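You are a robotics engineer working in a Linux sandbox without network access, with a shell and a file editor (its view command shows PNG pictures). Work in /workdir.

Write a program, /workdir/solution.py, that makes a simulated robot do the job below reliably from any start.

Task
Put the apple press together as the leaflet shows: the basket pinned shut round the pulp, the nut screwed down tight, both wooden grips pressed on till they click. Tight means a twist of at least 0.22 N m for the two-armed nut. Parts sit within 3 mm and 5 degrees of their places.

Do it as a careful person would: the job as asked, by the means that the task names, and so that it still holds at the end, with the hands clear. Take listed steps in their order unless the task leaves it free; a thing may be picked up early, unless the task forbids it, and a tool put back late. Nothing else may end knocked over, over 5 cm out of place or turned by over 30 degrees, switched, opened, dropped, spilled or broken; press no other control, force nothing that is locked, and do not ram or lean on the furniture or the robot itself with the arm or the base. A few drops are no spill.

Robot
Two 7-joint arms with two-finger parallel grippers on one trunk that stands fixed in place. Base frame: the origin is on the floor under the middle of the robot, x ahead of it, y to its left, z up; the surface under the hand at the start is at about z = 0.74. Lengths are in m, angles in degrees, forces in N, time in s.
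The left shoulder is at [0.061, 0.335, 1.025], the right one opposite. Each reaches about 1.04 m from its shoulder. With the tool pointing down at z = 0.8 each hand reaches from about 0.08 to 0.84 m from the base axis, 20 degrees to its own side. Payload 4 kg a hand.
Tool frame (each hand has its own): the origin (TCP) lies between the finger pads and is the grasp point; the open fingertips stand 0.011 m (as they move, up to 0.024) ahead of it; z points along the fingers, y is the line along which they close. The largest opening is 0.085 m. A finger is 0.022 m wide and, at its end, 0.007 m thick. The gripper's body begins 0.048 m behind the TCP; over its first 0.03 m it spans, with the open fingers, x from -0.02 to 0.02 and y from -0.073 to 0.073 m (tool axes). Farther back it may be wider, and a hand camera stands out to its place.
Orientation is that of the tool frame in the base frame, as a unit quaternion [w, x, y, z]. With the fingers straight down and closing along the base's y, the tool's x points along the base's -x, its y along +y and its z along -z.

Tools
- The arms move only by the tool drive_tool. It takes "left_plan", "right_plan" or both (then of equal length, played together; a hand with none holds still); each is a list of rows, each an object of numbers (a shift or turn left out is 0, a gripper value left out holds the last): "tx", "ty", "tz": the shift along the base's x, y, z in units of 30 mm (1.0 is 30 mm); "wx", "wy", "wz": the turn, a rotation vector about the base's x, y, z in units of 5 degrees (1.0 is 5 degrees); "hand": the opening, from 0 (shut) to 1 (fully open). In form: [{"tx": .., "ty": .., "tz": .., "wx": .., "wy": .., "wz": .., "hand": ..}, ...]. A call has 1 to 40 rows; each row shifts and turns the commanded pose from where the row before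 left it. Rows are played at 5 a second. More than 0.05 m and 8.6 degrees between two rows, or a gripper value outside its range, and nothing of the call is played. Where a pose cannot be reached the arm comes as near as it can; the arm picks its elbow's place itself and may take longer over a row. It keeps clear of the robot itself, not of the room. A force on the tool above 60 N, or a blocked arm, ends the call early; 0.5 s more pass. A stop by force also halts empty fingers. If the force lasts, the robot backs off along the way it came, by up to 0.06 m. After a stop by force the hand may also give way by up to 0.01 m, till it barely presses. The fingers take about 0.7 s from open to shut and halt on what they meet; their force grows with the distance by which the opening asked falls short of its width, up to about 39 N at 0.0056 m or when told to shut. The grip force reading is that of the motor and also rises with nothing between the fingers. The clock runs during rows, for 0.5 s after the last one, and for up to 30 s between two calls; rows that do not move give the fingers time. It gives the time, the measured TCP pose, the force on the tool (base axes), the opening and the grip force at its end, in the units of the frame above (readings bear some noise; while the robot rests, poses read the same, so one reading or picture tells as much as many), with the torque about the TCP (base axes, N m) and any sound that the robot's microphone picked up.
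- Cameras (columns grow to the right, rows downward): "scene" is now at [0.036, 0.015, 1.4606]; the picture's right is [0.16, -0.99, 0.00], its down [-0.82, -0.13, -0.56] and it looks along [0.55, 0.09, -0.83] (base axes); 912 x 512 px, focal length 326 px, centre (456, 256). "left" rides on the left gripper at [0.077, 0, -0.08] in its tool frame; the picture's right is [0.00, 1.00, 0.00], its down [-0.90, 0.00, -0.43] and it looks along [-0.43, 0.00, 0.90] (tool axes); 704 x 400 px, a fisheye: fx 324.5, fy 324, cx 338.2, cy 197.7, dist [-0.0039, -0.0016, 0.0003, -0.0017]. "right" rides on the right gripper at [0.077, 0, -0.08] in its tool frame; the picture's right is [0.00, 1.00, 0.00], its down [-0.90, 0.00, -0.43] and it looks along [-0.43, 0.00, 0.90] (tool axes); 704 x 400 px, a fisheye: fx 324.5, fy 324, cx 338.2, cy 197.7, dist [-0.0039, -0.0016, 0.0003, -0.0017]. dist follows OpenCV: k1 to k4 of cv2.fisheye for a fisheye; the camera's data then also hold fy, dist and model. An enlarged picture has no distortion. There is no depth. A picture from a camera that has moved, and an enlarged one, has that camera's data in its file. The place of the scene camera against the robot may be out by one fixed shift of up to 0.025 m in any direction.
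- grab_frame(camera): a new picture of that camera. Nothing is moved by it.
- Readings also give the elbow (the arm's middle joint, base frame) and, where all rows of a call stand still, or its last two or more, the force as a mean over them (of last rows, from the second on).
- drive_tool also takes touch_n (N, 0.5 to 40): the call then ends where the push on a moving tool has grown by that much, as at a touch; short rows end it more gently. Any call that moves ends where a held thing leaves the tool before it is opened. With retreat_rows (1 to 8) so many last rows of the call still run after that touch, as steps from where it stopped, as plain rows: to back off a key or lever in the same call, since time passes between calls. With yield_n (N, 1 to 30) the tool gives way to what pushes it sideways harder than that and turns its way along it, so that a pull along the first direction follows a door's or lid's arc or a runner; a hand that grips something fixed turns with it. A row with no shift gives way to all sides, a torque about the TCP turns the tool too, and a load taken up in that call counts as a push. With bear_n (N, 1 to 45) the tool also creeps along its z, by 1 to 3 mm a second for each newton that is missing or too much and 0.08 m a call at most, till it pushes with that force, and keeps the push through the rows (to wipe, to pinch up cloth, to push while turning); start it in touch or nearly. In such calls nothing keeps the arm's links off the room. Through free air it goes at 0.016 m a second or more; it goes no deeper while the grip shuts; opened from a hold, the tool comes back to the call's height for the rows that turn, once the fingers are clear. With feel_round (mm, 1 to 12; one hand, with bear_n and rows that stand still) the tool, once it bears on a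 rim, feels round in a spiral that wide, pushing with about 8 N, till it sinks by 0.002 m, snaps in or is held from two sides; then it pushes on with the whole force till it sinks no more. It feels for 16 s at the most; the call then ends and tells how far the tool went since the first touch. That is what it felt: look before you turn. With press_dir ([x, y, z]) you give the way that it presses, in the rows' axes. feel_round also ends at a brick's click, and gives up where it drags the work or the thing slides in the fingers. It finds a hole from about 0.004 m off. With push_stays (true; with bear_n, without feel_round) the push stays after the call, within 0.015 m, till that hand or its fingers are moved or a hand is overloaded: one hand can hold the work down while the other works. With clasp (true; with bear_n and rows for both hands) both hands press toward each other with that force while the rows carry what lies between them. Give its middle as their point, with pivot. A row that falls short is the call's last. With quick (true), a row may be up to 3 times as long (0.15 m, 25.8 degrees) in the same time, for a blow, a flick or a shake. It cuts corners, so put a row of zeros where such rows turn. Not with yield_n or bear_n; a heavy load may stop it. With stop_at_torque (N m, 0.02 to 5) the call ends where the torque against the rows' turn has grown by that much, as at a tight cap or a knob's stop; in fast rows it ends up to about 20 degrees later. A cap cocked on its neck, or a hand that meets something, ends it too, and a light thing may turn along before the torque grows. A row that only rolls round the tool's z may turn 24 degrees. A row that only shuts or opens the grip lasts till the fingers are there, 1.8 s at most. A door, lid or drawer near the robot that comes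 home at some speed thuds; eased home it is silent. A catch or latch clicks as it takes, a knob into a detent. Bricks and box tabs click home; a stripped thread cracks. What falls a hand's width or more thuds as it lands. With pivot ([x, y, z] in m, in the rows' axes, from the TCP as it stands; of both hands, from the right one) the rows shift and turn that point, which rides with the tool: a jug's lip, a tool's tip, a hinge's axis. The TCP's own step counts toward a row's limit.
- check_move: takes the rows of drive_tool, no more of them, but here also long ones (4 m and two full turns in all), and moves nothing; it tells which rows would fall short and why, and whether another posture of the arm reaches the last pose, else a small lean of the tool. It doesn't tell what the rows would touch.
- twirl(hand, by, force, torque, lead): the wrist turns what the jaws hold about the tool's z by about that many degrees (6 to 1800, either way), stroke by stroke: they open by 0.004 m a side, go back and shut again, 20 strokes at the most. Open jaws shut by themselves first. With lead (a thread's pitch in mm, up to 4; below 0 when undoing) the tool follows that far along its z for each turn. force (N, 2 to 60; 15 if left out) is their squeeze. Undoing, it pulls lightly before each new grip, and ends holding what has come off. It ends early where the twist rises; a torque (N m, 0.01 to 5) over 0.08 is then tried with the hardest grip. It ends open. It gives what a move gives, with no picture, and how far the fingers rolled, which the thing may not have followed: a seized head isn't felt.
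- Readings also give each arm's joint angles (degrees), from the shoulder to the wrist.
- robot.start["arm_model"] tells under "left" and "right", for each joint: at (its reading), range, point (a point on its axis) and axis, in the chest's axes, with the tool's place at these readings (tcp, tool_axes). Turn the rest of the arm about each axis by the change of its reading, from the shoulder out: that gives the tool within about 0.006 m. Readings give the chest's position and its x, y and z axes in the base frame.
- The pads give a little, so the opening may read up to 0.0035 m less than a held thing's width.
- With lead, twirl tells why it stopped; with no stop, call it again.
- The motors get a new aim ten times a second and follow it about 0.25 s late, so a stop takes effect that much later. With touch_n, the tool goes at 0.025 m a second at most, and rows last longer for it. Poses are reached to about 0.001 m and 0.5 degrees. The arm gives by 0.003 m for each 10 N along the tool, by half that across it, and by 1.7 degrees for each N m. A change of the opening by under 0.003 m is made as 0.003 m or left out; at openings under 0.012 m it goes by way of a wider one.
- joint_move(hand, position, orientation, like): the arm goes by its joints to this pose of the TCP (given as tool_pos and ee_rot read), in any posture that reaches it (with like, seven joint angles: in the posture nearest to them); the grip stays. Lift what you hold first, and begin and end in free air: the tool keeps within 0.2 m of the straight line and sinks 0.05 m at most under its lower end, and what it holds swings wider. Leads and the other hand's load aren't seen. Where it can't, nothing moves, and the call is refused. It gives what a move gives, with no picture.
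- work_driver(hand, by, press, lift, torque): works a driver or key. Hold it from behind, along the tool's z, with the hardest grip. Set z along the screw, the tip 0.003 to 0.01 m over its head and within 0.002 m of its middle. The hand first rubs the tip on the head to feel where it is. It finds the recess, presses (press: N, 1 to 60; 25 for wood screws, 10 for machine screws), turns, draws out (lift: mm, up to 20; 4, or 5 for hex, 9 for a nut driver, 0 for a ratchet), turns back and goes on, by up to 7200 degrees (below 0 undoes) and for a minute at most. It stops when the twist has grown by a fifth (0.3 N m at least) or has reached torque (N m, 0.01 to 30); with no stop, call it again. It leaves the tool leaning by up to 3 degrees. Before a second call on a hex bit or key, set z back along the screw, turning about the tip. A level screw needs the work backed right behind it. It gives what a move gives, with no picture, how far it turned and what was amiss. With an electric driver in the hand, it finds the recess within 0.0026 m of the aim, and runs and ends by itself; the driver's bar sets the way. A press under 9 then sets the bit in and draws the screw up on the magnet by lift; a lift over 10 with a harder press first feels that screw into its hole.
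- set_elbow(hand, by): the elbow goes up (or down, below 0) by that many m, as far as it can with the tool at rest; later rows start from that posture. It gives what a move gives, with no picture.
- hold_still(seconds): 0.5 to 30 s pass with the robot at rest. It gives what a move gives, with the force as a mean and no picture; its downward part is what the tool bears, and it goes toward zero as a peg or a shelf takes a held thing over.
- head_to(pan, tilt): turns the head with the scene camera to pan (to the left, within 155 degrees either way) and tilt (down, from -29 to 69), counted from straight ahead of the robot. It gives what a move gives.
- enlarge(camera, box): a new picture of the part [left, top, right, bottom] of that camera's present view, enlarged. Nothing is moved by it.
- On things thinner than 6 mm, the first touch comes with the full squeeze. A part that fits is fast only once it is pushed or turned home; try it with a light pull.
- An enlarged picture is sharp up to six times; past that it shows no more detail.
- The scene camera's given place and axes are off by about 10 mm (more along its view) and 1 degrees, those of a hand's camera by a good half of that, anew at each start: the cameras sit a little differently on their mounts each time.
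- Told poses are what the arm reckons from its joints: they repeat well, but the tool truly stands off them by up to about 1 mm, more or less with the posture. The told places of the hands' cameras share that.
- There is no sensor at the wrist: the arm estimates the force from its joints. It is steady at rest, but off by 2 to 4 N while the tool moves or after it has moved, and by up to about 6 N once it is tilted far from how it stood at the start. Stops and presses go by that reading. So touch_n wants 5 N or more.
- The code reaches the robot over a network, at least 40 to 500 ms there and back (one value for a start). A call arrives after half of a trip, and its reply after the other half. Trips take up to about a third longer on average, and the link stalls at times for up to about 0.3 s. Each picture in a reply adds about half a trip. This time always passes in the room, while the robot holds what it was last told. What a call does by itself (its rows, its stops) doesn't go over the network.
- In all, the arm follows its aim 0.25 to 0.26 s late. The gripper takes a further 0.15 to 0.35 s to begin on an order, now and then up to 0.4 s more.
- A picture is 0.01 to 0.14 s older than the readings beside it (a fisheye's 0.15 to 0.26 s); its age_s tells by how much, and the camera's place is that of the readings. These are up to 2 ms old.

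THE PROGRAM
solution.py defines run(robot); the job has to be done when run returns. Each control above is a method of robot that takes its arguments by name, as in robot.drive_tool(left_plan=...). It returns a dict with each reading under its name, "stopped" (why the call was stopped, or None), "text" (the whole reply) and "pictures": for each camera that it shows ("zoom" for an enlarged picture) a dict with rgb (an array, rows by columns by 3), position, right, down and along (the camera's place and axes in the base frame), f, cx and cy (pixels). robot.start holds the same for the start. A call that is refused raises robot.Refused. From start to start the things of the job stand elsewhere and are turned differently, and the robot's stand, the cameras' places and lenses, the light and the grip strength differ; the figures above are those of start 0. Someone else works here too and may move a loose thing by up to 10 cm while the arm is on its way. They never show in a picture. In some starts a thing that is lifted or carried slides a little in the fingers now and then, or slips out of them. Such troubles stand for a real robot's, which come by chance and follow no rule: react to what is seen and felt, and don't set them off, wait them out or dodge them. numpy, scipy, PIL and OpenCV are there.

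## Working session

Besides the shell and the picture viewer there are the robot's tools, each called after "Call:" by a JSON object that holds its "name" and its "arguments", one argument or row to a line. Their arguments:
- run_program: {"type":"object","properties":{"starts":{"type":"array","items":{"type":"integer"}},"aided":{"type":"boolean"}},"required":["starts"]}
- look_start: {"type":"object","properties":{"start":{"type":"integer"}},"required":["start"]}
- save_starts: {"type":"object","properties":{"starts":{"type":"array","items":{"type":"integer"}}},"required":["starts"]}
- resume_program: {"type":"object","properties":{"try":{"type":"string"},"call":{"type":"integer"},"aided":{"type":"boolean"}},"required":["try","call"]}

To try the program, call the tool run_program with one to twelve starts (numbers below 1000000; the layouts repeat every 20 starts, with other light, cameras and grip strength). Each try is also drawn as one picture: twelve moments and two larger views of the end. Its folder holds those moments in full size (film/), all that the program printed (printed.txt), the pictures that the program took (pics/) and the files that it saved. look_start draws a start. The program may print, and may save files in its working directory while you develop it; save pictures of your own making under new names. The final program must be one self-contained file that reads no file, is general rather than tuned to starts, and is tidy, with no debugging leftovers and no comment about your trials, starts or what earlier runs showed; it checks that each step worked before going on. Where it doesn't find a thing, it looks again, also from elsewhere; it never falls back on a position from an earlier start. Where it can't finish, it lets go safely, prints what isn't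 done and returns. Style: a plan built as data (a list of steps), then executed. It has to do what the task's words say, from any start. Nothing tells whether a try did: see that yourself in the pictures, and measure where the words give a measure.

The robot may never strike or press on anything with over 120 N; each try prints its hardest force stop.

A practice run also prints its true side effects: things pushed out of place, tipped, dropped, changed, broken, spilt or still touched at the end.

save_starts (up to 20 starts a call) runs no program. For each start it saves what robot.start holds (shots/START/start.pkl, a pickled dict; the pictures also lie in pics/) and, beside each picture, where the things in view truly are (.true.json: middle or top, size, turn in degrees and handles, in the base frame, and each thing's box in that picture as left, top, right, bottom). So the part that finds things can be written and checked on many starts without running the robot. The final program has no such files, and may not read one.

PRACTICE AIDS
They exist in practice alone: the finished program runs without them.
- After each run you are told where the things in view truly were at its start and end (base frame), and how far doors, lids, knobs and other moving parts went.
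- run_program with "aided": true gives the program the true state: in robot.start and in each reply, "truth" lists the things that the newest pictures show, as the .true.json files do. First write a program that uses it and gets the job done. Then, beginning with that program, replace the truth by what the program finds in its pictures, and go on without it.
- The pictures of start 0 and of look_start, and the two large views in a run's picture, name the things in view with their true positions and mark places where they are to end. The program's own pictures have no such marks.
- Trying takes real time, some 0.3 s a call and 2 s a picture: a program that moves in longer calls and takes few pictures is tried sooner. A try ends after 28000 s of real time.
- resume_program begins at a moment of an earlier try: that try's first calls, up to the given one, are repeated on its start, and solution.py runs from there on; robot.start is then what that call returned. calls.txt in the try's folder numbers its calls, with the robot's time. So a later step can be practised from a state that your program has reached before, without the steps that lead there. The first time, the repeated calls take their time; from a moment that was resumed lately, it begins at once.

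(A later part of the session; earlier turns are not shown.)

```bash
cd /workdir/dev; cat lg.sh; cat rp.py; cat off.py; cat t13.py; cat t12.py; sh lg.sh 016 12 200 | grep -n -A75 "STEP screw_down" | head -150
```

```text
# lg.sh RUN START [width]: log without plain moves
grep -v "^ *[0-9.]*     #[0-9]* drive.*j7 [-0-9.]*  *$" /workdir/runs/$(printf %03d $1)_start$2/log.txt | sed 's/np.float32//g; s/the force on the tool changed by as much as was asked.*/TOUCH/; s/stopped in row//; s/true-err/E/; s/truetilt/tt/' | cut -c1-${3:-200}
# offline helpers on a recorded run
import glob,pickle,sys,os,time
src=''.join(open('/workdir/dev/'+f).read() for f in ('p1_shapes.py','p2_vision.py','p3_motion.py','p4_job.py','dbg.py'))
exec(src)
from sheet import sheet
_ST['log']='/tmp/replay.txt'
def rec(run):
    a,*b=str(run).split('.'); d=glob.glob(f'/workdir/runs/{int(a):03d}_start'+(b[0] if b else '*'))[0]; return pickle.load(open(d+'/rec.pkl','rb'))
def dec(r):
    r=dict(r); r['pictures']={c:{**p,'rgb':cv2.imdecode(p['rgb'],1)} for c,p in r['pictures'].items()}; return r
def overlay(v,items,up=1,blockers=()):
    im=cv2.resize(v.lens['rgb'],None,fx=up,fy=up,interpolation=cv2.INTER_CUBIC)
    im=(255*(im/255.)**.75).astype(np.uint8)
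    for s,T,*col in items:
        e=visible_edges(v,s,T,3000,[v.fingers,*blockers] if v.fingers else [])
        for (x,y),r in zip(v.project(carry(T,e.points)),e.rim): cv2.circle(im,(int((x+.5)*up),int((y+.5)*up)),1,col[0] if col else (0,255,255) if r else (255,255,0),-1)
    return im
class Stop(BaseException): pass
class Fake:
    Refused=RuntimeError
    def __init__(s,run,until=10**9): s.start,s.rec=rec(run); s.i=0; s.until=until
    def __getattr__(s,name):
        def f(**k):
            if s.i>=min(len(s.rec),s.until): raise Stop('end')
            n,kk,r=s.rec[s.i]; s.i+=1
            if n!=name: raise Stop(f'diverged at {s.i}: {n} vs {name}')
            return dec(r)
        return f
def replay(run_no,until=10**9):
    F=[]; open(_ST['log'],'w'); _ST.update(n=0,rec=[],hook=lambda views,shape,start,fit,a,k:F.append(dict(n=_ST['n'],views=views,shape=shape,start=start,fit=fit,a=a,k=k,truth=_ST['truth'])))
    try: run(Fake(run_no,until))
    except Stop as e: print(e)
    return F
def show(F,ns,cols=3,w=640):
    ims=[]
    for n in ns:
        L=[f for f in F if f['n']==n]; by={}
        for f in L:
            if id(f['shape']) not in by or f['fit'].quality>by[id(f['shape'])]['fit'].quality: by[id(f['shape'])]=f
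        v=L[0]['views'][-1]; im=overlay(v,[])
        for f in by.values():
            e=visible_edges(v,f['shape'],f['fit'].frame,3000,[v.fingers,*f['k'].get('blockers',())])
            for (x,y),r in zip(v.project(carry(f['fit'].frame,e.points)),e.rim): cv2.circle(im,(int(x+.5),int(y+.5)),1,(0,255,255) if r else (255,255,0),-1)
        cv2.putText(im,str(n),(10,30),0,1,(255,255,255),2); ims.append(im)
    if os.path.exists('/tmp/a.png'): os.remove('/tmp/a.png')
    sheet(ims,cols,w=w,h=w)
from rp import *
from rp import _truth_frame,_ST
import json,types
def bench_at(s):
    st=pickle.load(open(f'/workdir/shots/{s}/start.pkl','rb'))
    b=Bench(types.SimpleNamespace(start=st))
    T={}
    for f in glob.glob(f'/workdir/shots/{s}/**/*.true.json',recursive=True):
        j=json.load(open(f)); j=j if isinstance(j,list) else j.get('things',j)
        for t in j: T[(t['name'],tuple(t['centre']))]=t
    for t in T.values():
        n,F=_truth_frame(t)
        if n:
            p=next((p for p in b.parts.values() if p.shape is globals()[n] and not p.known),None)
            if p: p.frame,p.known=F,True
    return b
SETS=[(a[0],a[1]) for t,f,a in PLAN if f is set_on]
def seat_it(b,name,seat,yaw=0):
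    p=b.parts[name]; p.frame=b.seat_pose(seat); p.known=p.fitted=True
    if name=='nut': p.frame=b.pan.frame@at(0,0,160,yaw)
from rp import *
from rp import _truth_frame,_ST
import types
def views_of(run,ns):
    st,R=rec(run); B=Bench(types.SimpleNamespace(start=st)); V=[]
    for i,(name,k,r) in enumerate(R[:max(ns)]):
        B.hands['left'].readings.update(r)
        if r.get('truth'): _ST['truth']=r['truth']
        if i+1 in ns:
            h=B.hands[k['camera']]; p=dec(r)['pictures']['zoom']
            V.append(View(p,np.eye(4),table_colour(p['rgb'],h.table),(hand_shape(round(h.opening/MM),False),h.tool)))
    return V
if __name__=='__main__':
  for ns in ([6,8,10,12],[74,76,78,80]):
    V=views_of('16.7',ns); T=[_truth_frame(t)[1] for t in _ST['truth'] if 'pan' in t['name']][0]
    S=locate_pan(V,T,.03); print(S[:3,3]-T[:3,3],[np.round((search(v,PAN,[T],grid(.03,.003),.006)[0][1]-T)[:2,3]*1000) for v in V])
    for st in (S,T):
      for reach in (6,12,20):
        f=refine(V,PAN,st,(10,10,.3,0,0,3),reach=reach*MM,mount_spread=(6,6,12,1,1,1))
        print(reach,'%.2f'%f.quality,(f.frame-T)[:3,3]*1000,f.change[:3,3]*1000,Rotation.from_matrix(f.change[:3,:3]).as_rotvec(degrees=True))
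    if ns[0]==6:
        f=refine(V,PAN,S,(10,10,.3,0,0,3),reach=12*MM,mount_spread=(6,6,12,1,1,1)); ims=[]
        for v in V:
            w=copy(v); w.mount=f.change; ims.append(overlay(w,[(PAN,f.frame)]))
        sheet(ims,2,w=600,h=600)
from rp import *
st,R=rec(sys.argv[1]); a,b=int(sys.argv[2]),int(sys.argv[3])
import types
B=Bench(types.SimpleNamespace(start=st))
print(st['right_joint angles'],st['left_joint angles'])
for i,(name,k,r) in enumerate(R[:b]):
    if name!='drive_tool' or i+1<a: continue
    side='left' if 'left_plan' in k else 'right'; h=B.hands[side]; h.readings.update(r); T=h.tool
    print(i+1,side[0],len(k[side+'_plan']),np.round(T[:3,3]*1000),'yaw %.0f lean %.0f wrist %.0f strain %.1f'%(lean_and_yaw(T)[1],180-tilt(T),h.wrist(T),h.strain(T)),r[side+'_joint angles'],r[side+'_elbow'],[l[55:260] for l in r['text'].split('\n') if 'reach' in l])grep: /workdir/runs/014_start12/log.txt: No such file or directory
```

```bash
cd /workdir/dev; sh lg.sh 16 12 200 | grep -A150 "STEP screw_down" | cut -c1-190 | head -170
```

```text
 626.5 STEP screw_down (160,) 0
 631.1   fit #257 PAN q 0.80 [393.9  84.8 740. ] yaw 173.0 tilt 0.0 d [0.  0.2 0. ] | E [0.9 1.2 0. ] yaw -1.0 tt 0
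 631.1   fit #257 NUT q 0.90 [393.6  84.6 909.9] yaw 53.3 tilt 1.2 d [ 0.1  0.1 -0.4] | E [ 0.6  0.6 -2.1] yaw 179.3 tt 0
 631.1   fit #257 NUT q 0.90 [393.6  84.6 909.9] yaw -126.7 tilt 1.2 d [ 0.1  0.1 -0.4] | E [ 0.6  0.6 -2.1] yaw -0.7 tt 0
 637.3     #259 drive r [394.5  85.1 936.8] yaw -126.6 lean 0.3 F [0.0, -0.7, 0.9] w 0.0419 j7 35.3 {'touch_n': 6} 
 640.3     #260 drive r [394.1  84.8 937.2] yaw -179.9 lean 0.3 F [1.1, -0.3, 0.6] w 0.0419 j7 -13.2 {'stop_at_torque': 0.24} [' 10 (right hand): the torque grew by the amount asked; the com
 643.1     #262 hold_ r [394.   84.7 936.9] yaw -177.3 lean 0.2 F [1.8, -0.3, 0.6] w 0.0419 j7 -10.8 {'seconds': 0.5} 
 643.1   > twist -0.19 cpu 0.0
 645.8     #264 hold_ r [394.1  84.7 937.2] yaw -178.3 lean 0.2 F [0.8, -1.2, -0.1] w 0.0419 j7 -11.7 {'seconds': 0.5} 
 645.8   > twist -0.11 cpu 0.0
 648.6     #266 hold_ r [394.6  84.5 937.6] yaw -180.0 lean 0.3 F [0.8, -0.6, 0.1] w 0.0419 j7 -13.2 {'seconds': 0.5} 
 648.6   > twist -0.21 cpu 0.0
 651.3     #268 hold_ r [394.5  84.5 937.6] yaw 178.5 lean 0.3 F [1.8, 0.5, -0.7] w 0.0419 j7 -14.6 {'seconds': 0.5} 
 651.3   > twist -0.28 cpu 0.0
 654.1     #270 hold_ r [394.6  84.5 937.6] yaw 177.1 lean 0.3 F [1.3, 0.4, -0.7] w 0.0425 j7 -15.9 {'seconds': 0.5} 
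 654.1   > twist -0.24 cpu 0.0
 656.8     #272 hold_ r [394.6  84.5 937.6] yaw 175.6 lean 0.3 F [-0.3, -1.2, 0.4] w 0.0425 j7 -17.3 {'seconds': 0.5} 
 656.8   > twist -0.15 cpu 0.0
 659.7     #274 hold_ r [394.6  84.5 937.6] yaw 173.9 lean 0.3 F [0.5, -0.9, 1.0] w 0.0425 j7 -18.8 {'seconds': 0.5} 
 659.7   > twist -0.07 cpu 0.0
 662.5     #276 hold_ r [394.7  84.4 937.6] yaw 172.5 lean 0.3 F [0.4, -1.3, 1.0] w 0.0425 j7 -20.1 {'seconds': 0.5} 
 662.5   > twist -0.19 cpu 0.0
 665.3     #278 hold_ r [394.7  84.4 937.6] yaw 170.9 lean 0.3 F [0.1, -1.2, -0.2] w 0.0425 j7 -21.5 {'seconds': 0.5} 
 665.3   > twist -0.07 cpu 0.0
 668.0     #280 hold_ r [394.7  84.4 937.6] yaw 169.6 lean 0.4 F [-0.5, -1.6, -0.4] w 0.0425 j7 -22.8 {'seconds': 0.5} 
 668.0   > twist -0.11 cpu 0.0
 670.7     #282 hold_ r [394.7  84.3 937.6] yaw 168.3 lean 0.3 F [0.4, -2.5, 0.4] w 0.0425 j7 -24.0 {'seconds': 0.5} 
 670.7   > twist -0.17 cpu 0.0
 673.5     #284 hold_ r [394.7  84.3 937.6] yaw 166.6 lean 0.3 F [0.0, -1.8, -0.3] w 0.0425 j7 -25.6 {'seconds': 0.5} 
 673.5   > twist -0.08 cpu 0.0
 676.2     #286 hold_ r [394.8  84.3 937.6] yaw 165.1 lean 0.4 F [0.7, -1.0, 0.3] w 0.0425 j7 -26.9 {'seconds': 0.5} 
 676.2   > twist -0.22 cpu 0.0
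 678.9     #288 hold_ r [394.8  84.3 937.6] yaw 163.8 lean 0.3 F [1.2, -2.8, -0.6] w 0.0425 j7 -28.1 {'seconds': 0.5} 
 678.9   > twist -0.12 cpu 0.0
 681.7     #290 hold_ r [394.8  84.2 937.6] yaw 162.1 lean 0.3 F [1.1, -1.6, -1.6] w 0.0425 j7 -29.7 {'seconds': 0.5} 
 681.7   > twist -0.11 cpu 0.0
 684.5     #292 hold_ r [394.8  84.2 937.6] yaw 160.5 lean 0.3 F [1.2, -1.6, 0.5] w 0.0425 j7 -31.1 {'seconds': 0.5} 
 684.5   > twist -0.17 cpu 0.0
 687.3     #294 hold_ r [394.8  84.2 937.6] yaw 159.3 lean 0.3 F [1.0, -0.5, 0.3] w 0.0425 j7 -32.2 {'seconds': 0.5} 
 687.3   > twist -0.18 cpu 0.0
 690.0     #296 hold_ r [394.9  84.1 937.6] yaw 157.5 lean 0.3 F [-1.0, -2.5, 0.9] w 0.0425 j7 -33.9 {'seconds': 0.5} 
 690.0   > twist -0.08 cpu 0.0
 692.7     #298 hold_ r [395.   84.2 937.6] yaw 156.2 lean 0.3 F [0.6, -2.0, 0.4] w 0.0425 j7 -35.1 {'seconds': 0.5} 
 692.7   > twist -0.18 cpu 0.0
 695.5     #300 hold_ r [395.   84.1 937.6] yaw 154.7 lean 0.3 F [1.2, -1.7, 0.1] w 0.0425 j7 -36.5 {'seconds': 0.5} 
 695.5   > twist -0.06 cpu 0.0
 698.2     #302 hold_ r [394.4  84.5 937.6] yaw 152.9 lean 0.3 F [0.9, -1.9, -0.1] w 0.0419 j7 -38.2 {'seconds': 0.5} 
 698.2   > twist 0.08 cpu 0.0
 701.5   fit #305 PAN q 0.69 [393.3  84.4 740. ] yaw 172.4 tilt 0.0 d [-0.6 -0.4  0. ] | E [0.3 0.8 0. ] yaw -1.6 tt 0
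 701.5   fit #305 NUT q 0.88 [392.7  84.1 909.6] yaw 19.2 tilt 0.9 d [-0.6 -0.3  0.7] | E [-0.3  0.1 -2.4] yaw 179.2 tt 0
 701.5   fit #305 NUT q 0.88 [392.7  84.1 909.6] yaw 19.2 tilt 0.9 d [-0.6 -0.3  0.7] | E [-0.3  0.1 -2.4] yaw 179.2 tt 0
 707.8     #307 drive r [392.3  84.5 936.4] yaw -160.9 lean 0.1 F [1.2, -1.7, 0.7] w 0.0419 j7 4.1 {'touch_n': 6} 
 711.5     #308 drive r [392.3  84.6 936.6] yaw 121.4 lean 0.1 F [0.9, -0.3, 1.3] w 0.0419 j7 -67.4 {'stop_at_torque': 0.24} 
 714.7   fit #311 PAN q 0.72 [393.5  84.5 740. ] yaw 173.4 tilt 0.0 d [0.2 0.1 0. ] | E [0.5 0.9 0. ] yaw -0.6 tt 0
 714.7   fit #311 NUT q 0.90 [392.8  84.6 909.7] yaw -12.4 tilt 0.9 d [-0.7  0.1  1. ] | E [-0.2  0.6 -1.3] yaw 179.6 tt 0
 714.7   fit #311 NUT q 0.90 [392.8  84.6 909.7] yaw -12.4 tilt 0.9 d [-0.7  0.1  1. ] | E [-0.2  0.6 -1.3] yaw 179.6 tt 0
 725.5     #313 drive r [393.7  84.9 936.7] yaw -12.3 lean 0.2 F [0.4, -1.3, 2.4] w 0.0419 j7 137.8 {'touch_n': 6} 
 734.3     #314 drive r [393.5  85.6 936.9] yaw 121.6 lean 0.5 F [1.0, -2.1, 0.7] w 0.0425 j7 -67.5 {'stop_at_torque': 0.24} 
 737.5   fit #317 PAN q 0.73 [393.2  84.6 740. ] yaw 173.4 tilt 0.0 d [-0.3  0.1  0. ] | E [0.2 1.  0. ] yaw -0.6 tt 0
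 737.5   fit #317 NUT q 0.84 [392.3  84.5 908.3] yaw -14.4 tilt 0.6 d [-1.  -0.  -0.3] | E [-0.7  0.5 -1.7] yaw 0.6 tt 0
 737.5   fit #317 NUT q 0.84 [392.3  84.5 908.3] yaw 165.6 tilt 0.6 d [-1.  -0.  -0.3] | E [-0.7  0.5 -1.7] yaw -179.4 tt 0
 748.3     #319 drive r [393.3  85.1 934.6] yaw -14.4 lean 0.4 F [0.5, -0.9, 0.9] w 0.0419 j7 135.9 {'touch_n': 6} 
 759.5     #320 drive r [393.5  84.7 934.8] yaw 121.8 lean 0.3 F [0.2, -1.3, 0.8] w 0.0419 j7 -67.0 {'stop_at_torque': 0.24} 
 762.7   fit #323 PAN q 0.73 [393.2  84.8 740. ] yaw 173.4 tilt 0.0 d [-0.   0.2 -0. ] | E [ 0.2  1.2 -0. ] yaw -0.6 tt 0
 762.7   fit #323 NUT q 0.89 [392.5  85.  907.5] yaw -12.9 tilt 0.9 d [-0.8  0.2  0.2] | E [-0.5  1.  -1.5] yaw -179.9 tt 0
 762.7   fit #323 NUT q 0.89 [392.5  85.  907.5] yaw 167.1 tilt 0.9 d [-0.8  0.2  0.2] | E [-0.5  1.  -1.5] yaw 0.1 tt 0
 773.3     #325 drive r [393.3  84.9 935.4] yaw -12.9 lean 0.1 F [0.6, -1.6, 0.5] w 0.0419 j7 137.5 {'touch_n': 6} 
 786.0       TRUTH two-armed nut [393.  84. 928.] tilt 0 yaw -12.0 foot 0.908
 786.0     #326 drive r [393.1  84.5 935.5] yaw 121.8 lean 0.4 F [0.5, -1.6, 0.1] w 0.0425 j7 -67.2 {'stop_at_torque': 0.24} 
 789.2   fit #329 PAN q 0.72 [393.4  84.5 740. ] yaw 173.4 tilt 0.0 d [ 0.1 -0.3  0. ] | E [ 0.3  0.9 -0. ] yaw -0.6 tt 0
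 789.2   fit #329 NUT q 0.91 [392.6  84.6 906.6] yaw -12.0 tilt 1.0 d [-0.8  0.1  0.1] | E [-0.4  0.6 -1.4] yaw -0.0 tt 0
 789.2   fit #329 NUT q 0.91 [392.6  84.6 906.6] yaw 168.0 tilt 1.0 d [-0.8  0.1  0.1] | E [-0.4  0.6 -1.4] yaw 180.0 tt 0
 800.0     #331 drive r [393.9  84.2 933.3] yaw -11.9 lean 0.1 F [1.0, -1.6, 1.4] w 0.0419 j7 138.3 {'touch_n': 6} 
 808.7     #332 drive r [393.7  84.7 932.9] yaw 121.8 lean 0.2 F [1.2, -2.5, 1.5] w 0.0419 j7 -66.8 {'stop_at_torque': 0.24} 
 812.0   fit #335 PAN q 0.77 [393.4  84.6 740. ] yaw 173.4 tilt 0.0 d [0.1 0.1 0. ] | E [ 0.4  0.9 -0. ] yaw -0.6 tt 0
 812.0   fit #335 NUT q 0.86 [392.6  84.6 905.8] yaw 166.7 tilt 0.9 d [-0.9  0.1  0.2] | E [-0.4  0.6 -1.2] yaw -0.3 tt 0
 812.0   fit #335 NUT q 0.86 [392.6  84.6 905.8] yaw -13.3 tilt 0.9 d [-0.9  0.1  0.2] | E [-0.4  0.6 -1.2] yaw 179.7 tt 0
 822.9     #337 drive r [393.4  85.2 932.5] yaw -13.4 lean 0.3 F [0.8, -0.8, 1.3] w 0.0419 j7 137.2 {'touch_n': 6} 
 831.7     #338 drive r [393.5  84.8 932.8] yaw -154.7 lean 0.4 F [0.2, -0.8, 1.5] w 0.0419 j7 10.4 {'stop_at_torque': 0.24} [' 25 (right hand): the torque grew by the amount asked; the comm
 834.5     #340 hold_ r [393.3  85.1 932.9] yaw -151.6 lean 0.3 F [0.8, -0.2, 0.8] w 0.0419 j7 13.3 {'seconds': 0.5} 
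 834.5   > twist -0.3 cpu 0.0
 837.2     #342 hold_ r [393.3  85.1 933. ] yaw -153.2 lean 0.3 F [1.0, -1.9, 0.2] w 0.0419 j7 11.9 {'seconds': 0.5} 
 837.2   > twist -0.26 cpu 0.0
 840.0     #344 hold_ r [393.5  85.1 933.2] yaw -154.3 lean 0.3 F [1.5, -0.5, 0.0] w 0.0419 j7 10.7 {'seconds': 0.5} 
 840.0   > twist -0.26 cpu 0.0
 842.8     #346 hold_ r [393.6  85.  933.3] yaw -155.8 lean 0.3 F [0.8, -1.3, 0.9] w 0.0419 j7 9.5 {'seconds': 0.5} 
 842.8   > twist -0.22 cpu 0.0
 845.5     #348 hold_ r [394.   85.  933.4] yaw -157.5 lean 0.3 F [1.6, 0.3, 1.3] w 0.0425 j7 8.0 {'seconds': 0.5} 
 845.5   > twist -0.16 cpu 0.0
 848.2     #350 hold_ r [394.   85.  933.4] yaw -159.1 lean 0.3 F [0.6, -1.0, 1.1] w 0.0425 j7 6.5 {'seconds': 0.5} 
 848.2   > twist -0.13 cpu 0.0
 851.0     #352 hold_ r [394.   85.  933.5] yaw -160.7 lean 0.3 F [1.0, -1.1, 1.4] w 0.0425 j7 5.2 {'seconds': 0.5} 
 851.0   > twist -0.12 cpu 0.0
 853.7     #354 hold_ r [394.   85.  933.5] yaw -162.1 lean 0.3 F [1.6, -0.1, -0.2] w 0.0425 j7 3.9 {'seconds': 0.5} 
 853.7   > twist -0.08 cpu 0.0
 856.5     #356 hold_ r [394.   85.  933.5] yaw -163.4 lean 0.3 F [1.5, -0.8, 0.4] w 0.0425 j7 2.5 {'seconds': 0.5} 
 856.5   > twist 0.0 cpu 0.0
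 859.2     #358 hold_ r [394.1  85.  933.6] yaw -165.1 lean 0.3 F [0.3, -1.0, 0.3] w 0.0425 j7 1.2 {'seconds': 0.5} 
 859.2   > twist -0.12 cpu 0.0
 861.9     #360 hold_ r [394.1  85.  933.6] yaw -166.4 lean 0.2 F [0.7, -1.5, 0.9] w 0.0425 j7 -0.1 {'seconds': 0.5} 
 861.9   > twist -0.11 cpu 0.0
 864.6     #362 hold_ r [394.1  85.  933.6] yaw -167.9 lean 0.3 F [2.0, -1.1, 0.8] w 0.0425 j7 -1.4 {'seconds': 0.5} 
 864.6   > twist -0.05 cpu 0.0
 867.4     #364 hold_ r [394.2  84.9 933.6] yaw -169.3 lean 0.3 F [-0.3, -0.4, 1.5] w 0.0425 j7 -2.8 {'seconds': 0.5} 
 867.4   > twist -0.21 cpu 0.0
 870.1     #366 hold_ r [394.2  84.9 933.6] yaw -171.1 lean 0.4 F [0.3, -1.1, 1.6] w 0.0425 j7 -4.2 {'seconds': 0.5} 
 870.1   > twist -0.14 cpu 0.0
 872.9     #368 hold_ r [394.2  84.9 933.6] yaw -172.5 lean 0.4 F [1.3, -1.2, 1.1] w 0.0425 j7 -5.6 {'seconds': 0.5} 
 872.9   > twist -0.12 cpu 0.0
 875.6     #370 hold_ r [394.3  84.9 933.6] yaw -174.2 lean 0.3 F [1.1, -0.7, 1.8] w 0.0425 j7 -7.1 {'seconds': 0.5} 
 875.6   > twist -0.11 cpu 0.0
 878.4     #372 hold_ r [394.3  84.8 933.6] yaw -175.5 lean 0.4 F [0.9, -0.4, 1.6] w 0.0425 j7 -8.4 {'seconds': 0.5} 
 878.4   > twist -0.16 cpu 0.0
 881.0     #374 hold_ r [394.3  84.8 933.5] yaw -177.0 lean 0.4 F [0.8, 0.1, 0.9] w 0.0425 j7 -9.7 {'seconds': 0.5} 
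 881.0   > twist -0.04 cpu 0.0
 883.8     #376 hold_ r [393.6  84.6 933.6] yaw -178.4 lean 0.3 F [1.7, -1.4, 1.7] w 0.0425 j7 -11.1 {'seconds': 0.5} 
 883.8   > twist -0.02 cpu 0.0
 886.5     #378 hold_ r [393.8  84.9 933.6] yaw -179.7 lean 0.3 F [0.9, -1.9, 0.7] w 0.0419 j7 -12.3 {'seconds': 0.5} 
 886.5   > twist -0.17 cpu 0.0
 889.4     #380 hold_ r [394.3  84.7 933.7] yaw 178.4 lean 0.2 F [2.7, -0.8, 1.2] w 0.0419 j7 -14.0 {'seconds': 0.5} 
 889.4   > twist -0.05 cpu 0.0
 892.7   fit #383 PAN q 0.71 [393.2  84.6 740. ] yaw 173.4 tilt 0.0 d [-0.3  0.   0. ] | E [ 0.1  0.9 -0. ] yaw -0.6 tt 0
 892.7   fit #383 NUT q 0.83 [393.   83.7 905. ] yaw -134.3 tilt 1.4 d [-0.1 -0.8  0.3] | E [ 0.  -0.3 -2. ] yaw 179.7 tt 0
 892.7   fit #383 NUT q 0.83 [393.   83.7 905. ] yaw 45.7 tilt 1.4 d [-0.1 -0.8  0.3] | E [ 0.  -0.3 -2. ] yaw -0.3 tt 0
 898.9     #385 drive r [392.6  84.3 932.2] yaw -134.4 lean 0.3 F [2.0, -1.5, 2.9] w 0.0419 j7 29.0 {'touch_n': 6} 
 905.2     #386 drive r [392.4  84.4 932.3] yaw 121.7 lean 0.0 F [0.9, -0.6, 0.1] w 0.0419 j7 -66.9 {'stop_at_torque': 0.24} 
 908.4   fit #389 PAN q 0.74 [393.4  84.4 740. ] yaw 173.4 tilt 0.0 d [ 0.2 -0.1  0. ] | E [ 0.3  0.8 -0. ] yaw -0.6 tt 0
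 908.4   fit #389 NUT q 0.88 [392.6  84.5 904.7] yaw 167.8 tilt 1.0 d [-0.8  0.1  0.7] | E [-0.4  0.5 -1.3] yaw 179.8 tt 0
 908.4   fit #389 NUT q 0.88 [392.6  84.5 904.7] yaw 167.8 tilt 1.0 d [-0.8  0.1  0.7] | E [-0.4  0.5 -1.3] yaw 179.8 tt 0
 919.2     #391 drive r [393.3  84.2 931.7] yaw -11.9 lean 0.2 F [0.7, -0.3, 3.0] w 0.0419 j7 138.4 {'touch_n': 6} 
 928.3     #392 drive r [393.6  83.6 932.1] yaw 122.0 lean 0.3 F [1.0, -1.1, 0.8] w 0.0419 j7 -66.2 {'stop_at_torque': 0.24} 
 931.6   fit #395 PAN q 0.78 [393.3  84.8 740. ] yaw 173.5 tilt 0.0 d [-0.1  0.4 -0. ] | E [ 0.3  1.2 -0. ] yaw -0.5 tt 0
 931.6   fit #395 NUT q 0.87 [392.4  84.8 903.7] yaw -10.0 tilt 1.0 d [-0.8 -0.   0. ] | E [-0.6  0.8 -1.3] yaw 180.0 tt 0
 931.6   fit #395 NUT q 0.87 [392.4  84.8 903.7] yaw -10.0 tilt 1.0 d [-0.8 -0.   0. ] | E [-0.6  0.8 -1.3] yaw 180.0 tt 0
 942.3     #397 drive r [392.7  84.7 931.1] yaw -9.9 lean 0.3 F [1.4, -0.5, 0.2] w 0.0419 j7 140.7 {'touch_n': 6} 
 952.5       TRUTH two-armed nut [393.  84. 924.] tilt 0 yaw -14.0 foot 0.904
 952.5     #398 drive r [391.9  85.7 931.4] yaw 121.8 lean 0.2 F [1.2, -1.4, 0.6] w 0.0419 j7 -66.5 {'stop_at_torque': 0.24} 
 955.7   fit #401 PAN q 0.73 [393.4  84.7 740. ] yaw 173.5 tilt 0.0 d [ 0.1 -0.2  0. ] | E [ 0.4  1.1 -0. ] yaw -0.5 tt 0
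 955.7   fit #401 NUT q 0.86 [392.5  84.7 902.4] yaw -13.4 tilt 0.8 d [-0.9 -0.  -0.3] | E [-0.5  0.7 -1.6] yaw 0.6 tt 0
 955.7   fit #401 NUT q 0.86 [392.5  84.7 902.4] yaw 166.6 tilt 0.8 d [-0.9 -0.  -0.3] | E [-0.5  0.7 -1.6] yaw -179.4 tt 0
 966.4     #403 drive r [393.4  85.  929.8] yaw -13.2 lean 0.1 F [-0.2, 0.0, 2.5] w 0.0419 j7 137.9 {'touch_n': 6} 
 968.9     #404 drive r [394.4  84.6 929.7] yaw -38.9 lean 0.3 F [1.1, -0.5, 2.3] w 0.0419 j7 114.7 {'stop_at_torque': 0.24} [' 6 (right hand): the torque grew by the amount asked; the comma
 971.6     #406 hold_ r [394.4  84.7 930. ] yaw -36.3 lean 0.3 F [-0.2, -1.8, 1.7] w 0.0419 j7 117.0 {'seconds': 0.5} 
 971.6   > twist -0.07 cpu 0.0
 974.3     #408 hold_ r [394.5  84.6 930.2] yaw -37.7 lean 0.3 F [0.6, -0.5, 1.5] w 0.0419 j7 115.8 {'seconds': 0.5} 
 974.3   > twist 0.05 cpu 0.0
 977.0     #410 hold_ r [394.5  84.5 930.5] yaw -39.0 lean 0.2 F [0.3, -0.8, 0.4] w 0.0419 j7 114.7 {'seconds': 0.5} 
 977.0   > twist 0.09 cpu 0.0
 979.7     #412 hold_ r [394.5  84.5 930.5] yaw -40.5 lean 0.3 F [1.3, 0.4, 0.6] w 0.0419 j7 113.4 {'seconds': 0.5} 
 979.7   > twist -0.08 cpu 0.0
 982.5     #414 hold_ r [394.5  84.5 930.5] yaw -42.1 lean 0.2 F [0.4, -0.4, 1.2] w 0.0419 j7 112.1 {'seconds': 0.5} 
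```

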